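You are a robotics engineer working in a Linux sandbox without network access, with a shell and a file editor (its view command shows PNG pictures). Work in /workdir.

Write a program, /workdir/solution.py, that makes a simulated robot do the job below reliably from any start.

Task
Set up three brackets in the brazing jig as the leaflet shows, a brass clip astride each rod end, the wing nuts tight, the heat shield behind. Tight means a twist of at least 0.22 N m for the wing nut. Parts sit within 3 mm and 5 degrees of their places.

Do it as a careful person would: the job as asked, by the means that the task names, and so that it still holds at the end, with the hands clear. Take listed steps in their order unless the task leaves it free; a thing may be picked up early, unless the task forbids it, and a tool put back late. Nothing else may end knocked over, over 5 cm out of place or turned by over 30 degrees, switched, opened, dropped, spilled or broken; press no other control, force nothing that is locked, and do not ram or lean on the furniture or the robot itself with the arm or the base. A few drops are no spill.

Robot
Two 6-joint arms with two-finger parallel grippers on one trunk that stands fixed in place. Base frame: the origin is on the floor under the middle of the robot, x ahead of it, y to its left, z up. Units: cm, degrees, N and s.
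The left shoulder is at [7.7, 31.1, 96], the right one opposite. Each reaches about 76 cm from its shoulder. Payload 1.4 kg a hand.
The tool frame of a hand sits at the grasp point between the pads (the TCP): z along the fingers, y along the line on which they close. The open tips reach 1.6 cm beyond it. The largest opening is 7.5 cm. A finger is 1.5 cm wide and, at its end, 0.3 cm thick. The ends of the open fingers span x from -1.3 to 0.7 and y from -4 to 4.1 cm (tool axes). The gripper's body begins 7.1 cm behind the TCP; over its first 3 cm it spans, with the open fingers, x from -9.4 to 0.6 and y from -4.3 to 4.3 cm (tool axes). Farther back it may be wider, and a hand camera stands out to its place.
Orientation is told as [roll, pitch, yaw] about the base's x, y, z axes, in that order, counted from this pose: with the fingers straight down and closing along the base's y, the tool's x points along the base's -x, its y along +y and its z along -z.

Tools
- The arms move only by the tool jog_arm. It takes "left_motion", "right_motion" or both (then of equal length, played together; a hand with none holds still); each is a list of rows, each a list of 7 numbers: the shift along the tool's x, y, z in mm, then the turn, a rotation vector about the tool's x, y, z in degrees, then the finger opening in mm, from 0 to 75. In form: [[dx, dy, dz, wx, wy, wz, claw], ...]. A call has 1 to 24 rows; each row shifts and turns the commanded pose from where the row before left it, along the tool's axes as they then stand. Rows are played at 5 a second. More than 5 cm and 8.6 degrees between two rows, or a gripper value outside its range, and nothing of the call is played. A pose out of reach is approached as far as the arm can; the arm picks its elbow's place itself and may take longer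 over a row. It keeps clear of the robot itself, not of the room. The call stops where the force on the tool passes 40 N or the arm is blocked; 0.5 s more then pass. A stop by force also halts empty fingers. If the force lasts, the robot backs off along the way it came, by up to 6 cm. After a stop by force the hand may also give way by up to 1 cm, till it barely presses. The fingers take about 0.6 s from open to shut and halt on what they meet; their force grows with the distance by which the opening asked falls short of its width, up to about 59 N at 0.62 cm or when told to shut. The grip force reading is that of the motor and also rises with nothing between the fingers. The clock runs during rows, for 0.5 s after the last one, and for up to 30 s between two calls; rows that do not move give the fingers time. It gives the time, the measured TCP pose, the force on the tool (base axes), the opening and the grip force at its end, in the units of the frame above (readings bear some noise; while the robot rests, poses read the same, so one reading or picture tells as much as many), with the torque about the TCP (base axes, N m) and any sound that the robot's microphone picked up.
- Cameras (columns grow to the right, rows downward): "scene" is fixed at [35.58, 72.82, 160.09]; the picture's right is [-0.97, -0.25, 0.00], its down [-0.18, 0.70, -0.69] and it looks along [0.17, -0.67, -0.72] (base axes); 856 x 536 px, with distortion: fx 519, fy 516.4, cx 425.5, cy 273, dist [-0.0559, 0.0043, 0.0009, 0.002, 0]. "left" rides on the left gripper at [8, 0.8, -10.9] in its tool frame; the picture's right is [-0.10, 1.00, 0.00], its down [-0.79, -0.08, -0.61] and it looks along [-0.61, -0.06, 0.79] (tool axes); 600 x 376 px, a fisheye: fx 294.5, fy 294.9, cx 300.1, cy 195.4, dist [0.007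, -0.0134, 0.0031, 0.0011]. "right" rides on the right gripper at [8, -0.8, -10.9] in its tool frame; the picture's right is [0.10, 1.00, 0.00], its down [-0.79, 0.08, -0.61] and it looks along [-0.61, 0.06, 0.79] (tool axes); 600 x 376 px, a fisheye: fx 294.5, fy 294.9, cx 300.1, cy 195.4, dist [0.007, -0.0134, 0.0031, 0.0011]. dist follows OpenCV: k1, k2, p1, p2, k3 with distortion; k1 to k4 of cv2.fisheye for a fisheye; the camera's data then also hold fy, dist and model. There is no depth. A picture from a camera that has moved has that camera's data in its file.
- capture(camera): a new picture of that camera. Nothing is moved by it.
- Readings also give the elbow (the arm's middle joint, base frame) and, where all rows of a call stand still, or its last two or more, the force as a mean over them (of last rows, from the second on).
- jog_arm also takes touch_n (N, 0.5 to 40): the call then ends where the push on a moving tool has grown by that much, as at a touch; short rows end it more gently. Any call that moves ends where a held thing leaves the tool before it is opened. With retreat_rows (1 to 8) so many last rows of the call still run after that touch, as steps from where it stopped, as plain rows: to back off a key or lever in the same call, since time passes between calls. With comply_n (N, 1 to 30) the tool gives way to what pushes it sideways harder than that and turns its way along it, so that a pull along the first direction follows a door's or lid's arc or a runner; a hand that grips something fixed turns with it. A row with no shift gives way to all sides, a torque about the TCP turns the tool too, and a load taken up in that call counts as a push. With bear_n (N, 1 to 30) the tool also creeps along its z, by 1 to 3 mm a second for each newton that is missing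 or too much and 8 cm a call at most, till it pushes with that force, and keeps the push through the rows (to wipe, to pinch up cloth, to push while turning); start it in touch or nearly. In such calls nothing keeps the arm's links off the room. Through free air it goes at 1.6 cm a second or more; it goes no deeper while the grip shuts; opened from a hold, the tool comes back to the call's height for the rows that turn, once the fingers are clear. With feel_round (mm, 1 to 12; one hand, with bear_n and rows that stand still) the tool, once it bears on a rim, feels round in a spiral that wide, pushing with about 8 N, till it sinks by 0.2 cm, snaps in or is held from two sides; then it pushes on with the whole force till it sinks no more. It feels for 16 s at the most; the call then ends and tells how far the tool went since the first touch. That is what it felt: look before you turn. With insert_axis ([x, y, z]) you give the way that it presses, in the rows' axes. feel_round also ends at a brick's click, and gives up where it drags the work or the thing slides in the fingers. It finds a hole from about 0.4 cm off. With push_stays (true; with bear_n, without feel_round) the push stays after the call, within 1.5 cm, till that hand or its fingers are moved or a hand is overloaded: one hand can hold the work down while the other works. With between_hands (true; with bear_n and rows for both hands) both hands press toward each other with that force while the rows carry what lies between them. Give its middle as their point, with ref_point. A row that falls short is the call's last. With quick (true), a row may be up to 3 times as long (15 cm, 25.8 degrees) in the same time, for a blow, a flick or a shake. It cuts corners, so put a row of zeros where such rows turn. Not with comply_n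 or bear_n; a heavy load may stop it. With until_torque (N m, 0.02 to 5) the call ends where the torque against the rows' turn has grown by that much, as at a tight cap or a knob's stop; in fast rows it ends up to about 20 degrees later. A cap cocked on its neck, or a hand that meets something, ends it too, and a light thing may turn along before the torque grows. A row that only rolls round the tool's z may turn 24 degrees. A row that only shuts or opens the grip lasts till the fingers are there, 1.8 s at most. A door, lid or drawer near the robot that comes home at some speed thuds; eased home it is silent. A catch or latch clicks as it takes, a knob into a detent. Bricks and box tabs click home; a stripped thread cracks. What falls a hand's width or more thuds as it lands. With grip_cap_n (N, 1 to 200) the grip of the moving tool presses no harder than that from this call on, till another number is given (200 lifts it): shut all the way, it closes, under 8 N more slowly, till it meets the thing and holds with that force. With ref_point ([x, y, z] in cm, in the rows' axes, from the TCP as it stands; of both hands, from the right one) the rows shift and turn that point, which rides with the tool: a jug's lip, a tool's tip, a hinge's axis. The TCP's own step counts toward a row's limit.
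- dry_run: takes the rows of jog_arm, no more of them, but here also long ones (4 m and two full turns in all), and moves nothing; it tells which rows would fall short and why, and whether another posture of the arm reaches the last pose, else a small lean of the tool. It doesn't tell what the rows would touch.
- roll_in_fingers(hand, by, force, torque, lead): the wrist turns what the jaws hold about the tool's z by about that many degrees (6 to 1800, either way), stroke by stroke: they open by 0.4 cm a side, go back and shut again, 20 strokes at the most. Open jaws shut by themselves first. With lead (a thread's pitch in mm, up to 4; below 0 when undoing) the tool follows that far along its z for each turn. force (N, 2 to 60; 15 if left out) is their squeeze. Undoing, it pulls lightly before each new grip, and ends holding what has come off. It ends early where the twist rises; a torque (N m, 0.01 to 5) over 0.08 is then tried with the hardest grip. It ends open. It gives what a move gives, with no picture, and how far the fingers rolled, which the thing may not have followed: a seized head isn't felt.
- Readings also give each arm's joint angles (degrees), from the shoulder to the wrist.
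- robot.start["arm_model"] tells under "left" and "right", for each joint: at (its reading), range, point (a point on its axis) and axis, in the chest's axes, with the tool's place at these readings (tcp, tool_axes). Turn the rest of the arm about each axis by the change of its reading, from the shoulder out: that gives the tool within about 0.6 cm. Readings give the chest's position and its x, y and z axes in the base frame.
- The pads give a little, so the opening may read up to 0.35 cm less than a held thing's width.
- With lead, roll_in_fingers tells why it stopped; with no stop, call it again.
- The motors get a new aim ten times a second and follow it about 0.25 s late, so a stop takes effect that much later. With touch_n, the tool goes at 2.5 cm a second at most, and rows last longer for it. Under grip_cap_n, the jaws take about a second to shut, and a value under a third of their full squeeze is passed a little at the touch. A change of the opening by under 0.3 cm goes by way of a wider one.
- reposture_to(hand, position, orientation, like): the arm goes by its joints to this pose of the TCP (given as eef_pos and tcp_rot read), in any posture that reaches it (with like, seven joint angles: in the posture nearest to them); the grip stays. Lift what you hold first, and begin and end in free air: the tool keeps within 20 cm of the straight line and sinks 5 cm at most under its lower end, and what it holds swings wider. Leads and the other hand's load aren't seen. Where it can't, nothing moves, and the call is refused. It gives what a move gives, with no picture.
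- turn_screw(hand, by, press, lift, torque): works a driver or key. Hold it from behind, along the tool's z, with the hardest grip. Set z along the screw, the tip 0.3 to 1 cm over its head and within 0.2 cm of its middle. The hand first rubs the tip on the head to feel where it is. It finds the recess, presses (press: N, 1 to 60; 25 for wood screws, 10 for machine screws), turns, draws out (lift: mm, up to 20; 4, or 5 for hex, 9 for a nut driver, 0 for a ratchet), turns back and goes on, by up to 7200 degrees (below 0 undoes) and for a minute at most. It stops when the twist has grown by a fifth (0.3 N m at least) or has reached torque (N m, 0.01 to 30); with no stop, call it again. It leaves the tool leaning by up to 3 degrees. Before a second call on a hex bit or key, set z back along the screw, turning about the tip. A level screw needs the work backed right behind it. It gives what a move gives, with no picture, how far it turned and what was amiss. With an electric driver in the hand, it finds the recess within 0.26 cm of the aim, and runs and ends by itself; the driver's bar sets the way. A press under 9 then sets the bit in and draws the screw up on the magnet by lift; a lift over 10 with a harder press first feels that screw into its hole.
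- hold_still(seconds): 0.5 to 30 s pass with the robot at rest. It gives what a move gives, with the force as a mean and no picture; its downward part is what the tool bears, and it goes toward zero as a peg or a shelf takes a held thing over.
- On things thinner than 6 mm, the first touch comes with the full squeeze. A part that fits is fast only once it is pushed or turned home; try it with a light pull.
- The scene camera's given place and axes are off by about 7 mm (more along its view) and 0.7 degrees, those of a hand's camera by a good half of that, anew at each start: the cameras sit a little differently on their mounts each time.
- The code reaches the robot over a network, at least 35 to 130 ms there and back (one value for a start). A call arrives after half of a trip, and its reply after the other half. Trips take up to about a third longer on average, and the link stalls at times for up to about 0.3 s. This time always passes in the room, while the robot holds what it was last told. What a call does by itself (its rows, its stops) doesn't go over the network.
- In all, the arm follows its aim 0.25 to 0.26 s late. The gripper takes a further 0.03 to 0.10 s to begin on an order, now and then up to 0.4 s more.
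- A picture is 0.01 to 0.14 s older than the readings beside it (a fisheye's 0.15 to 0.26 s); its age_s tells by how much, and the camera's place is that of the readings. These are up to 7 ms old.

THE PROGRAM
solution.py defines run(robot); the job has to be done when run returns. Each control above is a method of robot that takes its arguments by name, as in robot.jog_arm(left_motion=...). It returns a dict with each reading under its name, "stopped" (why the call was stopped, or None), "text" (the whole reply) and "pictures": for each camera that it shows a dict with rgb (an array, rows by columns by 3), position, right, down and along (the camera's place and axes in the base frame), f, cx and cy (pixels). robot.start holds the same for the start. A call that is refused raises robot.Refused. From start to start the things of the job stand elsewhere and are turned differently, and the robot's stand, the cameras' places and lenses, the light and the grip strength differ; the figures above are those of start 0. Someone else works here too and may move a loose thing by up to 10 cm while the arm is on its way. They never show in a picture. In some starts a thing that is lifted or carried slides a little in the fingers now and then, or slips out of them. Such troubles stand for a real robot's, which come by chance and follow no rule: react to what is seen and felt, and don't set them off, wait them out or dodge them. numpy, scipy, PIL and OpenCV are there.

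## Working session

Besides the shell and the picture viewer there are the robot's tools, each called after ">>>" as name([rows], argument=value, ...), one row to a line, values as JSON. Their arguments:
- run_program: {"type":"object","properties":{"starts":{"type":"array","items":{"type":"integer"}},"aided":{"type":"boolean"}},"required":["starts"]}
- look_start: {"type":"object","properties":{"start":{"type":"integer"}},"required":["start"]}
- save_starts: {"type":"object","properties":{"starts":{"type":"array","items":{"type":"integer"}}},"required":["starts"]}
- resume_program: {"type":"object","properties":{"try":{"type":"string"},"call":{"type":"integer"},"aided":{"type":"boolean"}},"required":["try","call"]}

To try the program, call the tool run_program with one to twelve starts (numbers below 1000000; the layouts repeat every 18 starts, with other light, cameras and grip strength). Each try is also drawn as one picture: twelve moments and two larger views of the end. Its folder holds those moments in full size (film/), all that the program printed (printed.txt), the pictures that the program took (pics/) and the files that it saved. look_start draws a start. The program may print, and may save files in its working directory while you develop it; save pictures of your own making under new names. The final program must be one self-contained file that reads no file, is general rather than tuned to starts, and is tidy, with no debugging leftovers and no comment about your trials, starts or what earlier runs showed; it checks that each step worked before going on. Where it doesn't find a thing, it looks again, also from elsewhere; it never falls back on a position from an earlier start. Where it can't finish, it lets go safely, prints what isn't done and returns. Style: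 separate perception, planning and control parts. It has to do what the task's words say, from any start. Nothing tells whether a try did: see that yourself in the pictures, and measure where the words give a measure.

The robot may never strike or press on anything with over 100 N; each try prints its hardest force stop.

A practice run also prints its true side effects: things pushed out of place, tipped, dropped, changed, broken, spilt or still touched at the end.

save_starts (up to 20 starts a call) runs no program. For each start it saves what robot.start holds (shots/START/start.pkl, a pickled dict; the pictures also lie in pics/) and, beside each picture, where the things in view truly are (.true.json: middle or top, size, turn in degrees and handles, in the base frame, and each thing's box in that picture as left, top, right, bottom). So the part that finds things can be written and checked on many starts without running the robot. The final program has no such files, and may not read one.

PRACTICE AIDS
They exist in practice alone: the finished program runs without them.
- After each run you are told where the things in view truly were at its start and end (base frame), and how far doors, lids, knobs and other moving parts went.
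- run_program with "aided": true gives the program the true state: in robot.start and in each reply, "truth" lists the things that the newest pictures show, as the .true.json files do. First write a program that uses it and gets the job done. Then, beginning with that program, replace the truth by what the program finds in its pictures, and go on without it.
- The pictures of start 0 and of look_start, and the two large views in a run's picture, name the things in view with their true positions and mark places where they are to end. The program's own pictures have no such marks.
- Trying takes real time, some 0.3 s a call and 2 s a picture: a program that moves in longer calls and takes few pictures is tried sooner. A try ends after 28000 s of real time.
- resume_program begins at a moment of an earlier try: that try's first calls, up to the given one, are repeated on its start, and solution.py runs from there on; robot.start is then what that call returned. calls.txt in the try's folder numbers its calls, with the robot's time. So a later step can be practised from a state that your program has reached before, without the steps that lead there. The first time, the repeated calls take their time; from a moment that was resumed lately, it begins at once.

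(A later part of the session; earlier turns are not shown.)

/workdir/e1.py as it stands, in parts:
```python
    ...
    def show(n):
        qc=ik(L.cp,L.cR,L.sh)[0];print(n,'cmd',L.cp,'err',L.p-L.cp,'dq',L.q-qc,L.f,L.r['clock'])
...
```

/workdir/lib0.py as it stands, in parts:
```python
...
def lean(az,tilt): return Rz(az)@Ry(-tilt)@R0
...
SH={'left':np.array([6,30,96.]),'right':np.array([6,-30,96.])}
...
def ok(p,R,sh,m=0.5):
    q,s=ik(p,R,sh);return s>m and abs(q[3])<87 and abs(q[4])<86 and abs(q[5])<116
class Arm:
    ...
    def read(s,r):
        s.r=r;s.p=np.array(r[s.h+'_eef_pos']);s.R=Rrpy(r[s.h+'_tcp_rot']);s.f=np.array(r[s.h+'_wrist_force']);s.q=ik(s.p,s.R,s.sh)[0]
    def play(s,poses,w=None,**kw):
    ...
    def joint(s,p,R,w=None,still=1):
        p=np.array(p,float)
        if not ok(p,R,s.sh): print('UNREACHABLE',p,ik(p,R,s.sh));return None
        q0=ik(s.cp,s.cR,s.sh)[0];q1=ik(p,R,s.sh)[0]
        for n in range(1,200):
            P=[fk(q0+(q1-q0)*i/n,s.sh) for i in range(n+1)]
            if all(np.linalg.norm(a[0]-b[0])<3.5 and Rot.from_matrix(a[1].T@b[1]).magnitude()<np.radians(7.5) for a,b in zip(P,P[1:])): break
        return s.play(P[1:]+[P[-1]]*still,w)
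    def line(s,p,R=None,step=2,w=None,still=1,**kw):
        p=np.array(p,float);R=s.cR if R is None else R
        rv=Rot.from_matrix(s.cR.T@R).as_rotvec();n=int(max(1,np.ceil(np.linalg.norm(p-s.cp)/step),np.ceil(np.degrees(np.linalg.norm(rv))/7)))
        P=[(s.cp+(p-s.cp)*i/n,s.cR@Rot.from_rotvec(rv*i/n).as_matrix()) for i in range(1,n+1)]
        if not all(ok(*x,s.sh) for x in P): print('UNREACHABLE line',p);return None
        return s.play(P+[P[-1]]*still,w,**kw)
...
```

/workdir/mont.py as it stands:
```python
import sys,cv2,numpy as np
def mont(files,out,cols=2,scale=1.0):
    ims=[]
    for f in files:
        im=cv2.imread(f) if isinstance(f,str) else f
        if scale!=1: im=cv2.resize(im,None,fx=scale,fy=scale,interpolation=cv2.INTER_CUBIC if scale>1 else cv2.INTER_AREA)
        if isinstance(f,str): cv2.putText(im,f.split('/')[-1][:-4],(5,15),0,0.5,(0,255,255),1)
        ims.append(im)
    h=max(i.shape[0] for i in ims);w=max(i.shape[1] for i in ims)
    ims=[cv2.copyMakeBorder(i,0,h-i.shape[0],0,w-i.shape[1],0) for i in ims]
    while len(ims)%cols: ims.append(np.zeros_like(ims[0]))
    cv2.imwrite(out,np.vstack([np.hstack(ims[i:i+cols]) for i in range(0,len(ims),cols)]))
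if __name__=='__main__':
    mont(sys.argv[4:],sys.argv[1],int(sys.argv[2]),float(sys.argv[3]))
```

```bash
mkdir -p /workdir/src; cd /workdir; cat > src/a_geometry.py <<'EOF'
import itertools
import math

import cv2
import numpy as np
from scipy.optimize import least_squares, minimize
from scipy.spatial import ConvexHull
from scipy.spatial.transform import Rotation

# =============================================================================
# Geometry (cm and degrees; a pose is a 4 x 4 matrix)
# =============================================================================

X, Y, Z = np.eye(3)


def rot(axis, degrees):
    """Rotation matrix about a unit axis."""
    x, y, z = axis
    k = np.array([[0, -z, y], [z, 0, -x], [-y, x, 0]], float)
    angle = math.radians(degrees)
    return np.eye(3) + math.sin(angle) * k + (1 - math.cos(angle)) * k @ k


def pose(place=(0, 0, 0), turn=None):
    out = np.eye(4)
    out[:3, 3] = place
    if turn is not None:
        out[:3, :3] = turn
    return out


def flat_pose(x, y, z, yaw=0.0):
    return pose((x, y, z), rot(Z, yaw))


def inverse(a):
    return pose(-a[:3, :3].T @ a[:3, 3], a[:3, :3].T)


def carry(a, points):
    """The points of a frame, seen from the frame in which it has the pose a."""
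    return np.asarray(points, float) @ a[:3, :3].T + a[:3, 3]


def shifted(a, shift):
    return pose(a[:3, 3] + shift, a[:3, :3])


def turned(a, turn, pivot):
    """The pose a after a turn about a point, both given in the outer frame."""
    return pose(pivot + turn @ (a[:3, 3] - pivot), turn @ a[:3, :3])


def step_pose(step):
    """Pose from a shift and a rotation vector in degrees."""
    angle = np.linalg.norm(step[3:])
    return pose(step[:3], rot(np.asarray(step[3:]) / angle, angle) if angle > 1e-9 else None)


def pose_step(a):
    return np.r_[a[:3, 3], Rotation.from_matrix(a[:3, :3]).as_rotvec(degrees=True)]


def between(a, b, share):
    """The pose at a share of the straight way from a to b."""
    return a @ step_pose(pose_step(inverse(a) @ b) * share)


def distance(a, b):
    return float(np.linalg.norm(a[:3, 3] - b[:3, 3]))


def angle_between(a, b):
    return math.degrees(math.acos(np.clip((np.trace(a[:3, :3].T @ b[:3, :3]) - 1) / 2, -1, 1)))


def yaw_of(a):
    return math.degrees(math.atan2(a[1, 0], a[0, 0]))


def tilt_of(a):
    return math.degrees(math.acos(np.clip(a[2, 2], -1, 1)))


def wrap(degrees, period=360.0):
    return (degrees + period / 2) % period - period / 2


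def unit(v):
    v = np.asarray(v, float)
    return v / np.maximum(np.linalg.norm(v, axis=-1, keepdims=True), 1e-12)


def box(xs, ys, zs):
    return np.array(list(itertools.product(xs, ys, zs)), float)


def prism(outline, low, high):
    return np.array([(x, y, z) for z in (low, high) for x, y in outline], float)


def arc(x, y, radius, first=0.0, last=360.0, count=25):
    angles = np.radians(np.linspace(first, last, count))
    return np.c_[x + radius * np.cos(angles), y + radius * np.sin(angles)]


def lathe(x, y, profile):
    """Points of a round upright body; the profile lists (radius, height)."""
    return np.array([(u, v, z) for radius, z in profile for u, v in arc(x, y, radius)[:-1]])


class Shape:
    """A rigid body made of convex pieces, with points along the edges that a camera may see."""

    def __init__(self, spacing=0.25):
        self.spacing = spacing
        self.pieces = []
        self._edges = []
        self._samples = None

    def add(self, points, shade=0, edges=True, keep=None, crease=32.0):
        """Add a convex piece. shade is -1 if it is darker than what lies round it."""
        hull = ConvexHull(points)
        corners = hull.points[hull.vertices]
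        middle = (corners.min(0) + corners.max(0)) / 2
        planes = hull.equations[np.unique(hull.equations.round(5), axis=0, return_index=True)[1]]
        self.pieces.append((planes, middle, np.linalg.norm(corners - middle, axis=1).max(), corners))
        for face, (triangle, neighbours) in enumerate(zip(hull.simplices, hull.neighbors)):
            for k, other in enumerate(neighbours):
                one, two = hull.equations[face, :3], hull.equations[other, :3]
                if edges and other > face and one @ two < 0.9999:
                    a, b = hull.points[np.delete(triangle, k)]
                    if keep is None or keep(a, b):
                        self._edges.append((a, b, one, two, one @ two < math.cos(math.radians(crease)), shade))
        return self

    def mark(self, line, normal):
        """Add a line that lies on a face, such as the rim of a hole."""
        normal = np.array(normal, float)
        self._edges += [(a, b, normal, normal, True, 0) for a, b in zip(line, line[1:])]
        return self

    @property
    def samples(self):
        """Points, tangents, the two faces' normals, whether sharp, shade and length of edge."""
        if self._samples is None:
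            rows = []
            for a, b, one, two, sharp, shade in self._edges:
                length = np.linalg.norm(b - a)
                count = max(1, round(length / self.spacing))
                for share in (np.arange(count) + 0.5) / count:
                    rows.append((a + share * (b - a), (b - a) / length, one, two, sharp, shade, length / count))
            self._samples = [np.array(column) for column in zip(*rows)]
        return self._samples

    def hides(self, eye, points, slack=0.03):
        """Which of the points the body hides from the eye (all in its own frame)."""
        hidden = np.zeros(len(points), bool)
        rays = points - eye
        lengths = np.linalg.norm(rays, axis=1)
        rays = rays / lengths[:, None]
        for planes, middle, radius, _ in self.pieces:
            along = rays @ (middle - eye)
            near = np.flatnonzero(((middle - eye) @ (middle - eye) - along ** 2 < radius ** 2)
                                  & (along - radius < lengths) & ~hidden)
            if near.size:
                height = planes[:, :3] @ eye + planes[:, 3] + slack
                slope = rays[near] @ planes[:, :3].T
                reach = -height / np.where(np.abs(slope) < 1e-9, 1e-9, slope)
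                enter = np.where(slope < -1e-9, reach, 0).max(1)
                leave = np.where(slope >= -1e-9, reach, np.inf).min(1)
                hidden[near] = enter < np.minimum(leave, lengths[near])
        return hidden

    def gap(self, points):
        """About how far each point lies outside the body; below zero inside."""
        gaps = np.full(len(points), np.inf)
        for planes, _, _, _ in self.pieces:
            gaps = np.minimum(gaps, (points @ planes[:, :3].T + planes[:, 3]).max(1))
        return gaps
EOF
cat > src/c_vision.py <<'EOF'


# =============================================================================
# Perception: pictures, and fitting the edges of known shapes to them
# =============================================================================

class Picture:
    """One camera picture with its lens."""

    DIRECTIONS = 8

    def __init__(self, data):
        self.rgb = np.asarray(data["rgb"], np.float32)
        self.focal = np.array([data["f"], data.get("fy", data["f"])], float)
        self.centre = np.array([data["cx"], data["cy"]], float)
        self.dist = np.asarray(data.get("dist", np.zeros(5)), float)
        self.fisheye = data.get("model") == "fisheye"
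        axes = Rotation.from_matrix(np.array([data["right"], data["down"], data["along"]], float).T)
        self.told = pose(data["position"], axes.as_matrix())
        self.size = np.array(self.rgb.shape[1::-1])
        self.rgb *= 170.0 / max(np.percentile(self.rgb.max(2), 90), 30.0)
        self.smooth = cv2.GaussianBlur(self.rgb, (0, 0), 0.6)
        self.slopes = [cv2.Sobel(self.smooth, cv2.CV_32F, *order, scale=0.125) for order in ((1, 0), (0, 1))]
        self._ridges = {}

    def pixels(self, points):
        """Where points of the camera's frame show."""
        x, y, z = np.moveaxis(points, -1, 0)
        k = self.dist
        if self.fisheye:
            radius = np.maximum(np.hypot(x, y), 1e-9)
            angle = np.arctan2(radius, z)
            a = angle * angle
            scale = angle * (1 + a * (k[0] + a * (k[1] + a * (k[2] + a * k[3])))) / radius
            return np.stack([x * scale, y * scale], -1) * self.focal + self.centre
        x, y = x / np.maximum(z, 1e-3), y / np.maximum(z, 1e-3)
        a = np.minimum(x * x + y * y, 2.0)
        scale = 1 + a * (k[0] + a * (k[1] + a * k[4]))
        return np.stack([x * scale + 2 * k[2] * x * y + k[3] * (a + 2 * x * x),
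                         y * scale + 2 * k[3] * x * y + k[2] * (a + 2 * y * y)], -1) * self.focal + self.centre

    def covers(self, pixels, margin=3.0):
        inside = ((pixels > margin) & (pixels < self.size - 1 - margin)).all(-1)
        if self.fisheye:
            inside &= np.linalg.norm(pixels - self.centre, axis=-1) < 1.0 * self.focal[0] - margin
        return inside

    @staticmethod
    def sample(image, pixels):
        maps = pixels.astype(np.float32)
        return cv2.remap(image, maps[..., 0], maps[..., 1], cv2.INTER_LINEAR, borderMode=cv2.BORDER_REPLICATE)

    def ridges(self, blur):
        """For each of some directions, how much of an edge across it lies near each pixel."""
        if blur not in self._ridges:
            light = cv2.GaussianBlur(self.smooth.mean(2), (0, 0), 2.0) + 40.0
            maps = []
            for angle in np.arange(self.DIRECTIONS) * math.pi / self.DIRECTIONS:
                c, s = math.cos(angle), math.sin(angle)
                across = np.linalg.norm(c * self.slopes[0] + s * self.slopes[1], axis=2)
                along = np.linalg.norm(c * self.slopes[1] - s * self.slopes[0], axis=2)
                edge = np.maximum(across - 1.5 * along, 0) / light
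                maps.append(cv2.GaussianBlur(edge / (edge + 0.06), (0, 0), blur))
            self._ridges[blur] = np.array(maps)
        return self._ridges[blur]


class Outline:
    """The edge points of some bodies that a picture should show.

    bodies and screens list (shape, pose) in a frame of the caller's choice, and camera is the
    camera's pose in that frame. Screens only hide things.
    """

    def __init__(self, picture, camera, bodies, screens=(), margin=3.0):
        self.picture = picture
        eye = camera[:3, 3]
        columns = []
        for index, (shape, where) in enumerate(bodies):
            points, tangents, one, two, sharp, shade, length = shape.samples
            to_eye = unit(carry(inverse(where), eye) - points)
            faces = np.c_[(one * to_eye).sum(1), (two * to_eye).sum(1)]
            rim = (faces > 0).sum(1) == 1
            seen = rim | (sharp & (faces.min(1) > 0.08))
            turn = where[:3, :3].T
            columns.append((carry(where, points[seen]), tangents[seen] @ turn, (one + two)[seen] @ turn,
                            (shade * rim)[seen], length[seen], np.full(seen.sum(), index)))
        points, tangents, outward, shade, length, owner = (np.concatenate(c) for c in zip(*columns))
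        view = inverse(camera)
        keep = picture.covers(picture.pixels(carry(view, points)), margin) & (carry(view, points)[:, 2] > 1)
        for group, slack in ((bodies, 0.03), (screens, -0.05)):
            for shape, where in group:
                back, rest = inverse(where), np.flatnonzero(keep)
                keep[rest] = ~shape.hides(carry(back, eye), carry(back, points[rest]), slack)
        self.points, self.tangents, self.shade, self.owner = points[keep], tangents[keep], shade[keep], owner[keep]
        self.pixels = picture.pixels(carry(view, self.points))
        along = (picture.pixels(carry(view, self.points + 0.01 * self.tangents)) - self.pixels) / 0.01
        out = picture.pixels(carry(view, self.points + 0.01 * outward[keep])) - self.pixels
        self.normals = unit(along)[:, ::-1] * (1, -1)
        self.normals *= np.where((self.normals * out).sum(1) < 0, -1, 1)[:, None]
        self.weights = np.minimum(np.linalg.norm(along, axis=1) * length[keep] / 4.0, 1.0)

    def __len__(self):
        return len(self.points)

    def measure(self, span):
        """How far along its normal each point finds an edge (pixels), and how clear that is (0 to 1)."""
        picture = self.picture
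        steps = np.arange(-math.ceil(span) - 1, math.ceil(span) + 1.1, 0.5)
        spots = self.pixels[:, None] + steps[:, None] * self.normals[:, None]
        gx, gy = (picture.sample(s, spots) for s in picture.slopes)
        nx, ny = self.normals[:, 0, None, None], self.normals[:, 1, None, None]
        across, along = gx * nx + gy * ny, gy * nx - gx * ny
        strength = np.linalg.norm(across, axis=2)
        light = picture.sample(picture.smooth, spots).mean(2) + 40.0
        clear = np.maximum(strength - np.linalg.norm(along, axis=2), 0) / light
        clear[across.sum(2) * self.shade[:, None] > 0] = 0
        clear = clear / (clear + 0.05)
        peak = (strength[:, 1:-1] >= strength[:, :-2]) & (strength[:, 1:-1] > strength[:, 2:])
        merit = peak * clear[:, 1:-1] * np.exp(-0.5 * (steps[1:-1] / (0.6 * span)) ** 2)
        rows, best = np.arange(len(self)), merit.argmax(1) + 1
        before, at, after = (strength[rows, best + k] for k in (-1, 0, 1))
        offsets = steps[best] + 0.25 * np.clip((before - after) / np.minimum(before - 2 * at + after, -1e-6), -1, 1)
        return offsets, clear[rows, best] * (merit.max(1) > 0)

    def support(self, tolerance=1.0):
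        """For each point, how well the picture bears it out (0 to 1)."""
        offsets, clear = self.measure(2.5)
        return np.minimum(clear / 0.5, 1) * np.exp(-0.5 * (offsets / tolerance) ** 2)
EOF
cat > dev.py <<'EOF'
import glob,pickle,sys
def load(pattern='abc'):
    g={}
    for f in sorted(glob.glob('/workdir/src/[%s]_*.py'%pattern)): exec(compile(open(f).read(),f,'exec'),g)
    return g
import numpy as np,cv2
np.set_printoptions(precision=2,suppress=True,linewidth=200)
from mont import mont
def draw(pic,outlines,scale=3,crop=None,gain=1.15,measure=0):
    im=np.clip(pic.rgb[...,::-1]*gain,0,255).astype(np.uint8)
    x0,y0,x1,y1=[int(v) for v in crop] if crop is not None else (0,0,im.shape[1],im.shape[0])
    im=cv2.warpAffine(im,np.float32([[scale,0,-x0*scale],[0,scale,-y0*scale]]),(int((x1-x0)*scale),int((y1-y0)*scale)),flags=cv2.INTER_CUBIC)
    for k,o in enumerate(outlines):
        if not len(o): continue
        s=o.support()
        for p,w in zip(o.pixels,s):
            q=(p-[x0,y0])*scale
            cv2.circle(im,(int(q[0]*16),int(q[1]*16)),16 if scale>=2 else 10,(0,255,0) if w>.4 else (255,0,255),-1,cv2.LINE_AA,4)
    return np.rot90(im,2).copy() if pic.fisheye else im
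EOF
cat > jigfit.py <<'EOF'
from dev import *
globals().update(load('ac'))
G=dict(sB=-4.43,sF=-7.95,sL=4.18,sR=-3.03,rB=6.42,rF=-1.5,rW=2.55,rz=.2,fW=2.0,fx=2.9,fF=-1.5,fz=.7,tr=.4,tz=2.9,jF=-10.8,jB=10.6,jL=17.,jR=-17.,jz=-.85,
 p1x=-7.4,p1y=3.3,p2x=-7.4,p2y=-.8,pr=.28,ph=.5,pt=1.0,bx=6.0,bh=.7,bt=1.2,kx=9.0,kw=.7,kt=.3,ki=9.3,ko=11.7,kh=1.2,kz=2.6,kv=1.05)
def jig(g):
    g=type('g',(),g);s=Shape()
    s.add(box((g.jF,g.jB),(g.jR,g.jL),(g.jz-.3,g.jz)),keep=lambda a,b:min(a[2],b[2])>g.jz-.01)
    for y in(11.5,0,-11.5):
        s.add(box((g.sF,g.sB),(y+g.sR,y+g.sL),(g.jz,0)))
        s.add(box((g.rF,g.rB),(y-g.rW,y+g.rW),(g.jz,g.rz)))
        s.add(prism([*arc(g.fx,y,g.fW,-90,90,13),(g.fF,y+g.fW),(g.fF,y-g.fW)],g.rz,g.fz))
        s.add(lathe(0,y,[(g.tr,g.fz),(g.tr,g.tz)]))
        for x,yy in((g.p1x,g.p1y),(g.p2x,g.p2y)): s.add(lathe(x,y+yy,[(g.pr,0),(g.pr,g.ph),(.05,g.pt)]),crease=80)
        s.add(lathe(g.bx,y,[(g.pr,g.rz),(g.pr,g.bh),(.05,g.bt)]),crease=80)
    for sy in(1,-1):
        for sx in(1,-1):
            s.add(box((g.kx+sx*g.kw,g.kx+sx*(g.kw+g.kt)),(sy*g.ki,sy*g.ko),(g.jz,g.kz)),shade=-1)
    return s
def finger_mask(px):
    u,v=px.T
    return (v>285)|((v>140)&(u>215-(v-140)*.85)&(u<245))|((v>140)&(u>370)&(u<400+(v-140)*1.0))
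def joint_fit(build,G,views,free,iters=(5,4,3,2,2),mask=finger_mask,prior=1.0,fixcam=False):
    G0=dict(G)
    for span in iters:
        S=build(G);P0=S.samples[0];dP=[]
        from scipy.spatial import cKDTree
        tree=cKDTree(P0)
        for n in free:
            g=dict(G);g[n]+=.002;S2=build(g);P1=S2.samples[0];t1=S2.samples[1]
            i=cKDTree(np.c_[P1,np.abs(t1)*.2]).query(np.c_[P0,np.abs(S.samples[1])*.2])[1];d=P1[i]-P0;d-=t1[i]*(d*t1[i]).sum(1)[:,None];d[np.linalg.norm(d,axis=1)>.01]=0;dP.append(d/.002)
        n=len(free);N=n+6*len(views);H=np.zeros((N,N));b=np.zeros(N);err=[]
        for k,(pic,cam) in enumerate(views):
            o=Outline(pic,cam,[(S,np.eye(4))]);off,cl=o.measure(span);w=o.weights*cl*~mask(o.pixels)/(1+(off/(.3*span))**2)**2
            idx=tree.query(o.points)[1];J=np.zeros((len(o),N));V=inverse(cam)
            for j in range(n): J[:,j]=((pic.pixels(carry(V,o.points+dP[j][idx]*.001))-o.pixels)*o.normals).sum(1)/.001
            for j in range(6*(not fixcam)): J[:,n+6*k+j]=((pic.pixels(carry(inverse(cam@step_pose(np.eye(6)[j]*.001)),o.points))-o.pixels)*o.normals).sum(1)/.001
            H+=J.T@(J*w[:,None]);b+=J.T@(w*off);err.append(np.sqrt((w*off**2).sum()/w.sum()))
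        H+=np.diag([prior]*n+[.01]*(N-n));b[:n]+=prior*np.array([G0[k]-G[k] for k in free]);x=np.linalg.solve(H,b)
        for j,k in enumerate(free): G[k]+=x[j]
        for k,v in enumerate(views): v[1]=v[1]@step_pose(x[n+6*k:n+6*k+6])
    print(np.array(err));print({k:round(float(G[k]),2) for k in free})
if __name__=='__main__':
    LOG,_,_=pickle.load(open('runs/003_start8/log.pkl','rb'));D={l[0]:l[2] for l in LOG};C=pickle.load(open('cams0.pkl','rb'))
    views=[[Picture(D[k]),pose(*C[k])] for k in sorted(C)]
    joint_fit(jig,G,views,[],(6,5,4,3));joint_fit(jig,G,views,list(G),(6,5,4,3,3,2,2))
    pickle.dump((G,[v[1] for v in views]),open('jig1.pkl','wb'));S=jig(G)
    mont([draw(views[k][0],[Outline(*views[k],[(S,np.eye(4))])],3,c) for k,c in((0,(90,0,400,250)),(4,(120,60,430,310)))],'v/a.png',2)
EOF
time python3 jigfit.py
```

```text
[0.39 0.43 0.44 0.51 0.46 0.42]
{}
[0.24 0.27 0.24 0.21 0.27 0.28]
{'sB': -4.33, 'sF': -7.91, 'sL': 4.17, 'sR': -2.99, 'rB': 6.52, 'rF': -1.48, 'rW': 2.57, 'rz': 0.25, 'fW': 2.02, 'fx': 3.11, 'fF': -1.43, 'fz': 0.69, 'tr': 0.36, 'tz': 2.98, 'jF': -10.74, 'jB': 10.92, 'jL': 16.99, 'jR': -16.8, 'jz': -0.74, 'p1x': -7.29, 'p1y': 3.38, 'p2x': -7.29, 'p2y': -0.82, 'pr': 0.28, 'ph': 0.55, 'pt': 0.87, 'bx': 6.24, 'bh': 0.88, 'bt': 1.28, 'kx': 9.13, 'kw': 0.94, 'kt': 0.05, 'ki': 9.39, 'ko': 11.85, 'kh': 1.2, 'kz': 2.74, 'kv': 1.05}
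real	0m20.995s
user	0m22.737s
sys	0m0.300s
```

View /workdir/v/a.png

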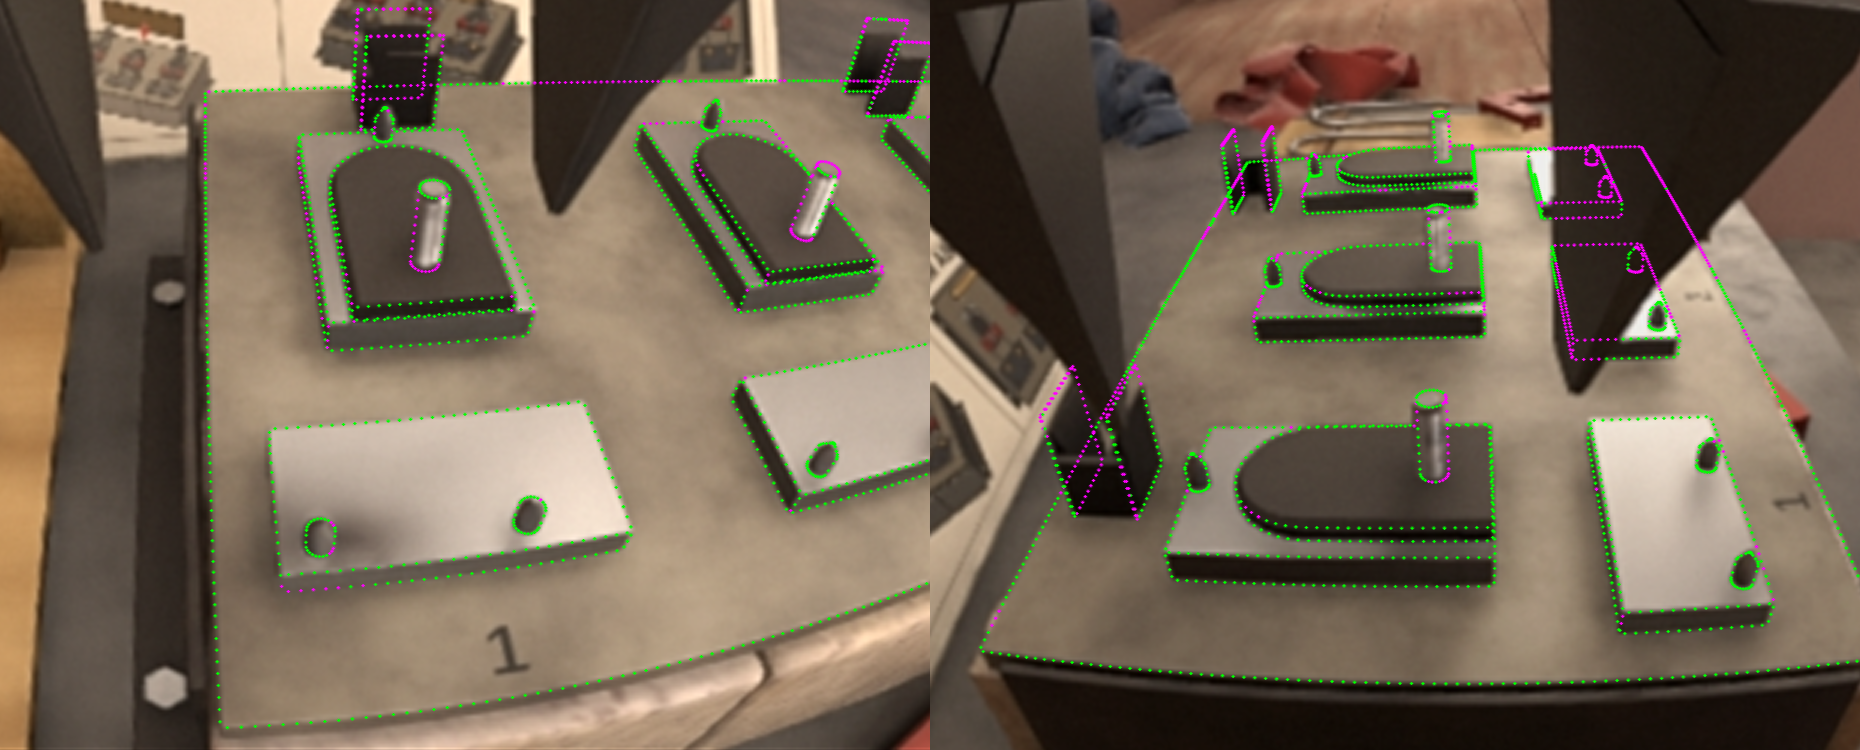

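```bash
cd /workdir
cat > e3.py <<'EOF'
def run(robot):
    LOG=[];A={h:Arm(robot,h) for h in SH};L,R=A['left'],A['right']
    rng=np.random.default_rng(1)
    def cap(a,n): a.cap(n,LOG);LOG[-1]=LOG[-1]+(a.r[a.h+'_gripper_width'],a.r[a.h+'_wrist_force'],a.r[a.h+'_moment'],a.r[a.h+'_joint angles'])
    for h,s in(('left',1),('right',-1)):
        a=A[h];a.joint([40,25*s,100],lean(0,20))
        if s>0: a.joint([58,6,92],lean(-10,45))
        else: a.joint([58,-10,92],lean(10,45))
        for w in(75,55,35,15,0):
            a.play([(a.cp,a.cR)]*4,w);cap(a,'fing%s%d'%(h,w))
        a.play([(a.cp,a.cR)]*3,75)
        n=0
        while n<16:
            p=np.array([rng.uniform(38,62),rng.uniform(-14,20)*s-2,rng.uniform(89,97)]);az=rng.uniform(-85,45)*s;t=rng.uniform(0,50);Rm=lean(az,t)
            c=p+Rm@[8,0,-10.9];look=c+Rm@[-.4,0,.92]*(c[2]-82)/max(.2,-(Rm@[-.4,0,.92])[2])
            if not ok(p,Rm,a.sh,1) or c[2]<90 or abs(look[0]-50)>8 or abs(look[1]+2)>13: continue
            a.joint(p,Rm,still=2);cap(a,'cal%s%d'%(h,n));n+=1
        a.joint([45,15*s,98],lean(0,25))
        if s>0:
            for i,(p,az,t) in enumerate([([57,4,89],-75,35),([62,8,89],-10,40),([57,12,89],-60,35)]):
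                if a.joint(p,lean(az,t),still=2): cap(a,'fork%d'%i)
            a.joint([45,25,98],lean(0,25))
            for i,(p,az,t) in enumerate([([42,29,92],0,0),([50,29,92],0,15),([44,33,80],-75,30),([41,31,80],0,40),([55,38,87],-70,15),([40,22,79],0,35),([42,23,79],-40,35)]):
                if a.joint(p,lean(az,t),still=2): cap(a,'lb%d'%i)
        else:
            a.joint([45,-35,98],lean(0,25))
            for i,(p,az,t) in enumerate([([43,-39,93],0,0),([52,-39,90],0,15),([40,-38,80],0,40),([40,-38,80],20,40),([47,-48,79],30,40),([46,-48,79],-30,35),([52,-44,81],60,35),([45,-54,79],-20,30)]):
                if a.joint(p,lean(az,t),still=2): cap(a,'rb%d'%i)
        a.joint([35,35*s,102],lean(0,10))
    # the right camera looks at the left fingers
    L.joint([42,4,97],lean(-30,25),w=75);R.joint([42,-8,104],lean(75,25),still=2);cap(R,'see0');LOG[-1]+=(L.p,L.R)
    L.joint([42,4,97],lean(0,20),w=0,still=3);cap(R,'see1');LOG[-1]+=(L.p,L.R)
    L.joint([42,4,97],lean(-80,25),w=40,still=3);cap(R,'see2');LOG[-1]+=(L.p,L.R)
    print(robot.dry_run(left_motion=[[1,0,0,0,0,0,40]])['text']);print(robot.dry_run(left_motion=[[-400,0,0,0,0,0,40]])['text'])
    pickle.dump(LOG,open('log.pkl','wb'))
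EOF
cat lib0.py e3.py > solution.py
```

```text
(no output)
```

>>> run_program(starts=[8,3], aided=true)

```text
start 8: the program ran to its end; ended at 188 s after 141 calls; force stops 0; side effects: none; picture: runs/005_start8/film.png
truly, at the start (base frame, cm): sheet offcut middle [36.5, 33.6, 75.9], turned -88.0 degrees; bent rod middle [57.3, -30.9, 76.2], turned -93.0 degrees; clamp strap middle [45.3, -48.4, 75.6], turned 123.0 degrees; brass clip middle [37.1, 24.3, 75.3], turned -90.0 degrees; brass clip middle [37.1, 19.5, 75.3], turned -97.0 degrees; sheet offcut middle [44.5, 33.6, 75.9], turned -93.0 degrees; bent rod middle [56.7, -39.1, 76.2], turned -96.0 degrees; clamp strap middle [36.8, -8.6, 74.7], turned -72.0 degrees; brass clip middle [44.6, 24.3, 75.3], turned -83.0 degrees; brass clip middle [44.6, 19.5, 75.3], turned -90.0 degrees; sheet offcut middle [52.5, 33.7, 75.9], turned -89.0 degrees; bent rod middle [56.2, -47.3, 76.2], turned -92.0 degrees; clamp strap middle [43.1, -55.8, 74.7], turned -158.0 degrees; brass clip middle [52.1, 24.4, 75.3], turned -76.0 degrees; brass clip middle [52.1, 19.6, 75.3], turned -83.0 degrees; heat shield middle [61.0, 28.6, 78.7], turned -90.0 degrees
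truly, at the end (base frame, cm): sheet offcut middle [36.5, 33.6, 75.9], turned -88.0 degrees; bent rod middle [57.3, -30.9, 76.2], turned -93.0 degrees; clamp strap middle [43.1, -48.9, 75.3], turned 88.0 degrees; brass clip middle [37.1, 24.3, 75.3], turned -90.0 degrees; brass clip middle [37.1, 19.5, 75.3], turned -97.0 degrees; sheet offcut middle [44.5, 33.6, 75.9], turned -93.0 degrees; bent rod middle [56.7, -39.1, 76.2], turned -96.0 degrees; clamp strap middle [36.8, -8.6, 74.7], turned -72.0 degrees; brass clip middle [44.6, 24.3, 75.3], turned -83.0 degrees; brass clip middle [44.6, 19.5, 75.3], turned -90.0 degrees; sheet offcut middle [52.5, 33.7, 75.9], turned -89.0 degrees; bent rod middle [56.2, -47.3, 76.2], turned -92.0 degrees; clamp strap middle [43.1, -55.8, 74.7], turned -158.0 degrees; brass clip middle [52.1, 24.4, 75.3], turned -76.0 degrees; brass clip middle [52.1, 19.6, 75.3], turned -83.0 degrees; heat shield middle [61.0, 28.6, 78.7], turned -90.0 degrees
every row is in reach
left hand would fall short: row 1 (row 1: the arm would meet the other arm; short by 34.4 cm and 0.0 degrees; no clear posture reaches the last pose from here)

start 3: the program ran to its end; ended at 190 s after 141 calls; force stops 0; side effects: none; picture: runs/005_start3/film.png
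truly, at the start (base frame, cm): sheet offcut middle [38.5, 33.9, 75.9], turned -88.0 degrees; bent rod middle [57.5, -30.4, 76.2], turned -89.0 degrees; clamp strap middle [51.0, -56.6, 74.7], turned 161.0 degrees; brass clip middle [39.0, 24.6, 75.3], turned -90.0 degrees; brass clip middle [39.1, 19.8, 75.3], turned -97.0 degrees; sheet offcut middle [46.5, 34.0, 75.9], turned -93.0 degrees; bent rod middle [57.5, -38.6, 76.2], turned -92.0 degrees; clamp strap middle [67.9, -18.8, 74.7], turned -6.0 degrees; brass clip middle [46.5, 24.7, 75.3], turned -83.0 degrees; brass clip middle [46.6, 19.9, 75.3], turned -90.0 degrees; sheet offcut middle [54.5, 34.1, 75.9], turned -89.0 degrees; bent rod middle [57.5, -46.8, 76.2], turned -89.0 degrees; clamp strap middle [43.8, -50.2, 75.3], turned 90.0 degrees; brass clip middle [54.0, 24.7, 75.3], turned -76.0 degrees; brass clip middle [54.1, 20.0, 75.3], turned -83.0 degrees; heat shield middle [63.0, 29.0, 78.7], turned -90.0 degrees
truly, at the end (base frame, cm): sheet offcut middle [38.5, 33.9, 75.9], turned -88.0 degrees; bent rod middle [57.5, -30.4, 76.2], turned -89.0 degrees; clamp strap middle [51.0, -56.6, 74.7], turned 161.0 degrees; brass clip middle [39.0, 24.6, 75.3], turned -90.0 degrees; brass clip middle [39.1, 19.8, 75.3], turned -97.0 degrees; sheet offcut middle [46.5, 34.0, 75.9], turned -93.0 degrees; bent rod middle [57.5, -38.6, 76.2], turned -92.0 degrees; clamp strap middle [67.9, -18.8, 74.7], turned -6.0 degrees; brass clip middle [46.5, 24.7, 75.3], turned -83.0 degrees; brass clip middle [46.6, 19.9, 75.3], turned -90.0 degrees; sheet offcut middle [54.5, 34.1, 75.9], turned -89.0 degrees; bent rod middle [57.5, -46.8, 76.2], turned -89.0 degrees; clamp strap middle [43.8, -50.2, 75.3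], turned 90.0 degrees; brass clip middle [54.0, 24.7, 75.3], turned -76.0 degrees; brass clip middle [54.1, 20.0, 75.3], turned -83.0 degrees; heat shield middle [63.0, 29.0, 78.7], turned -90.0 degrees
every row is in reach
left hand would fall short: row 1 (row 1: the arm would meet the other arm; short by 36.1 cm and 0.0 degrees; no clear posture reaches the last pose from here)
```

```bash
cd /workdir; python3 - <<'EOF'
import pickle,cv2,numpy as np
from mont import mont
LOG=pickle.load(open('runs/005_start8/log.pkl','rb'))
D={l[0]:l[2]['rgb'][...,::-1] for l in LOG}
g=lambda k,c,gm=1:np.rot90((255*(D[k][c[1]:c[3],c[0]:c[2]]/255.)**gm).astype(np.uint8),2).copy()
mont([g(k,(100,0,500,260),.7) for k in 'fingleft75 fingleft35 fingleft0 see0 see1 see2'.split()],'v/a.png',3,1.5)
mont([g(k,(100,0,500,230),.8) for k in 'fork0 fork1 lb2 lb4 lb5 rb3 rb4 rb5 rb7'.split()],'v/b.png',3,1.5)
EOF
```

```text
(no output)
```

View /workdir/v/a.png

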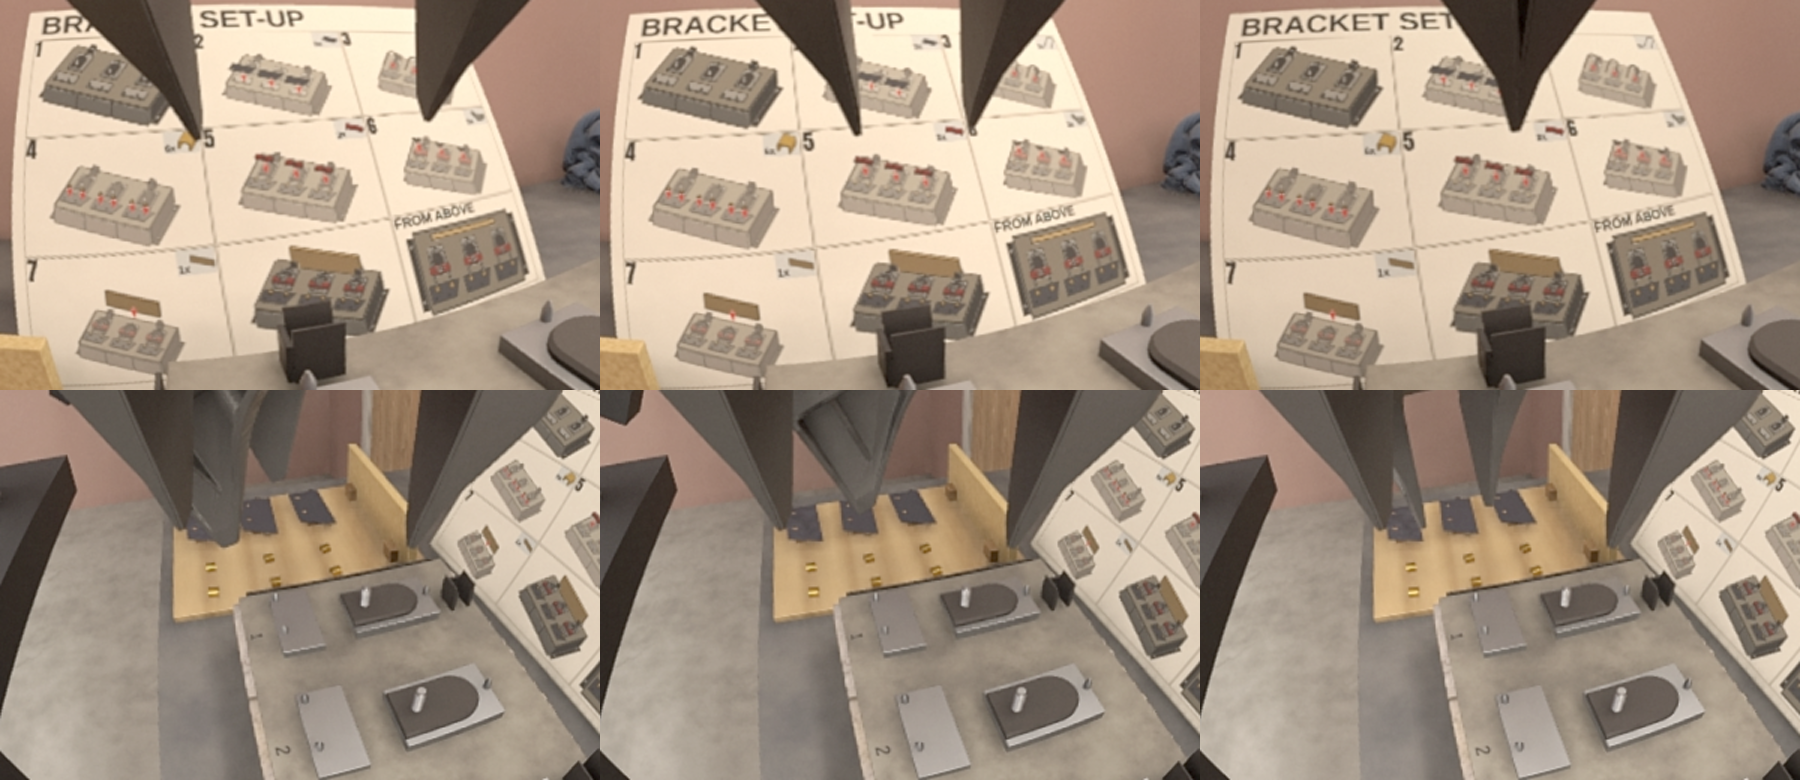

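View /workdir/v/b.png

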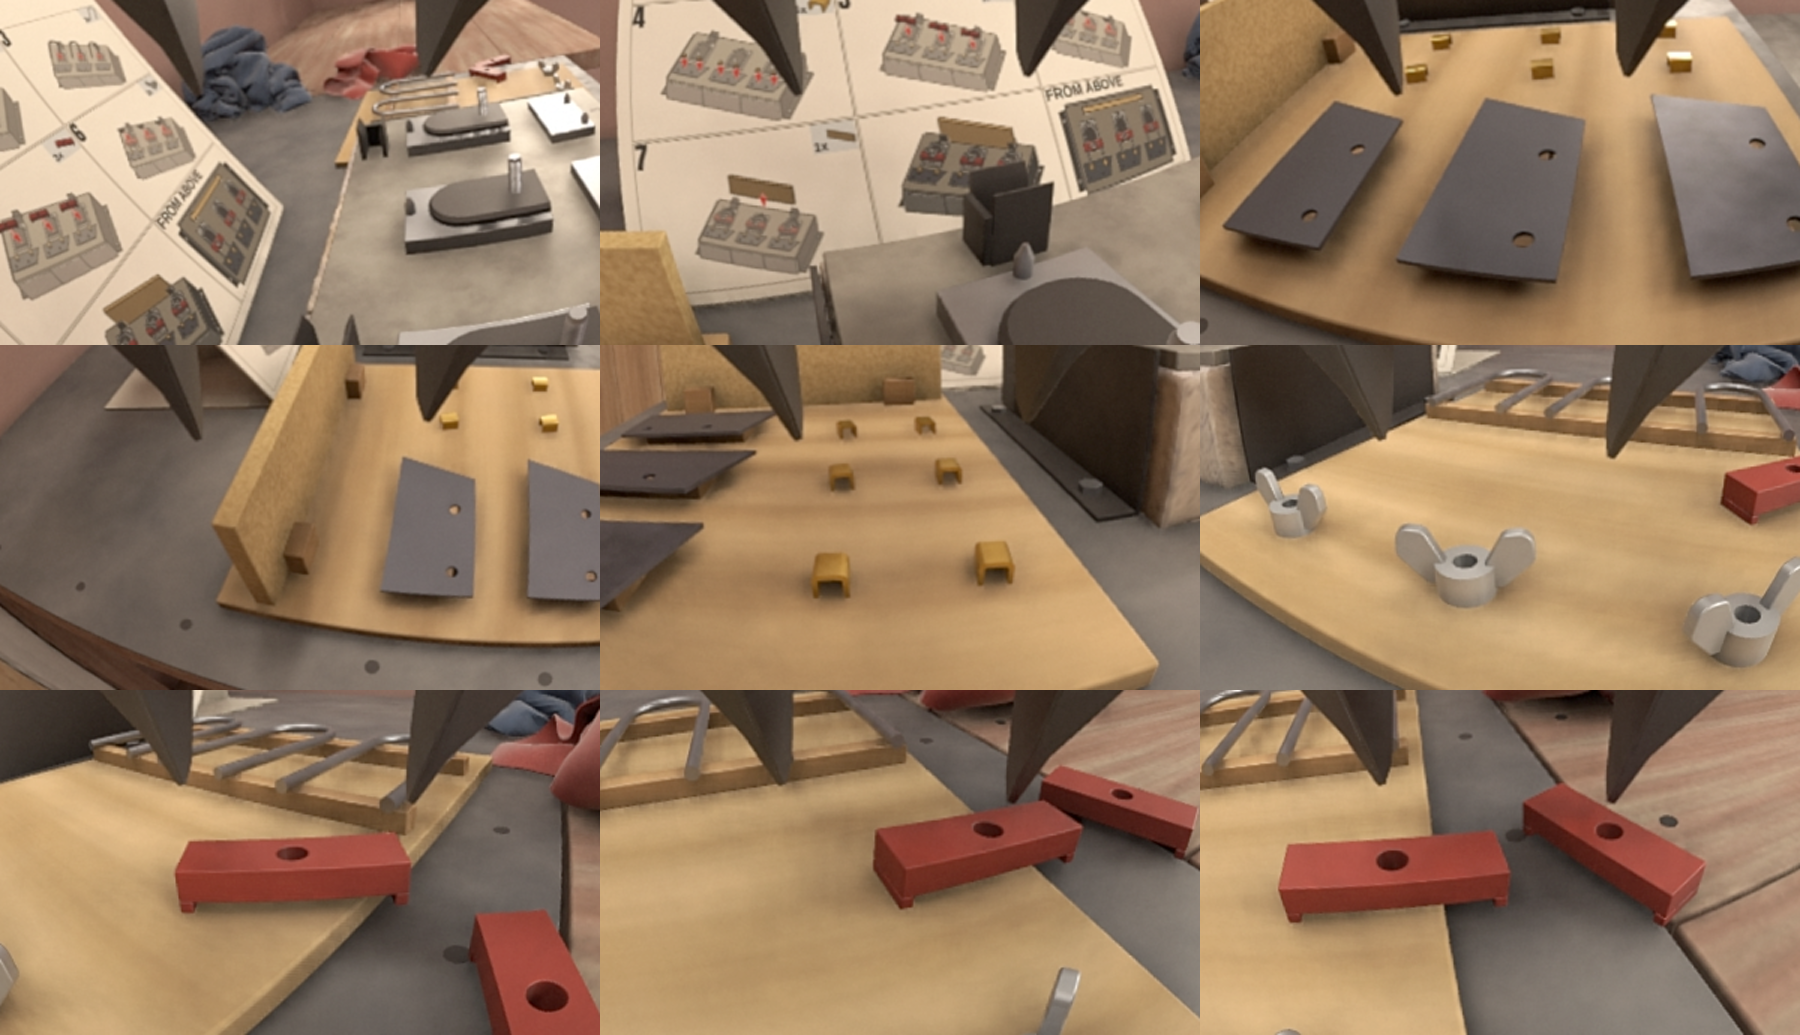

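```bash
cd /workdir; python3 - <<'EOF'
import pickle,cv2,numpy as np
from mont import mont
LOG=pickle.load(open('runs/005_start8/log.pkl','rb'))
D={l[0]:l[2]['rgb'][...,::-1] for l in LOG}
def g(k,c,s,gm=.55):
    im=(255*(D[k]/255.)**gm).astype(np.uint8)
    im=cv2.warpAffine(im,np.float32([[s,0,-c[0]*s],[0,s,-c[1]*s]]),(int((c[2]-c[0])*s),int((c[3]-c[1])*s)),flags=cv2.INTER_CUBIC)
    for u in range(c[0],c[2],20): cv2.putText(im,str(u),((u-c[0])*s,10),0,.35,(0,255,0));cv2.line(im,((u-c[0])*s,0),((u-c[0])*s,18),(0,255,0))
    for v in range(c[1],c[3],20): cv2.putText(im,str(v),(0,(v-c[1])*s),0,.35,(0,255,0));cv2.line(im,(0,(v-c[1])*s),(25,(v-c[1])*s),(0,255,0))
    return im
mont([g('lb0',(340,140,500,320),4),g('see1',(280,160,400,340),4),g('see2',(240,160,400,340),4)],'v/a.png',3)
print([(l[0],l[6]) for l in LOG if l[0].startswith('fing')])
EOF
```

```text
[('fingleft75', 7.5), ('fingleft55', 5.5), ('fingleft35', 3.5), ('fingleft15', 1.5), ('fingleft0', 0.0), ('fingright75', 7.5), ('fingright55', 5.5), ('fingright35', 3.5), ('fingright15', 1.5), ('fingright0', 0.0)]
```

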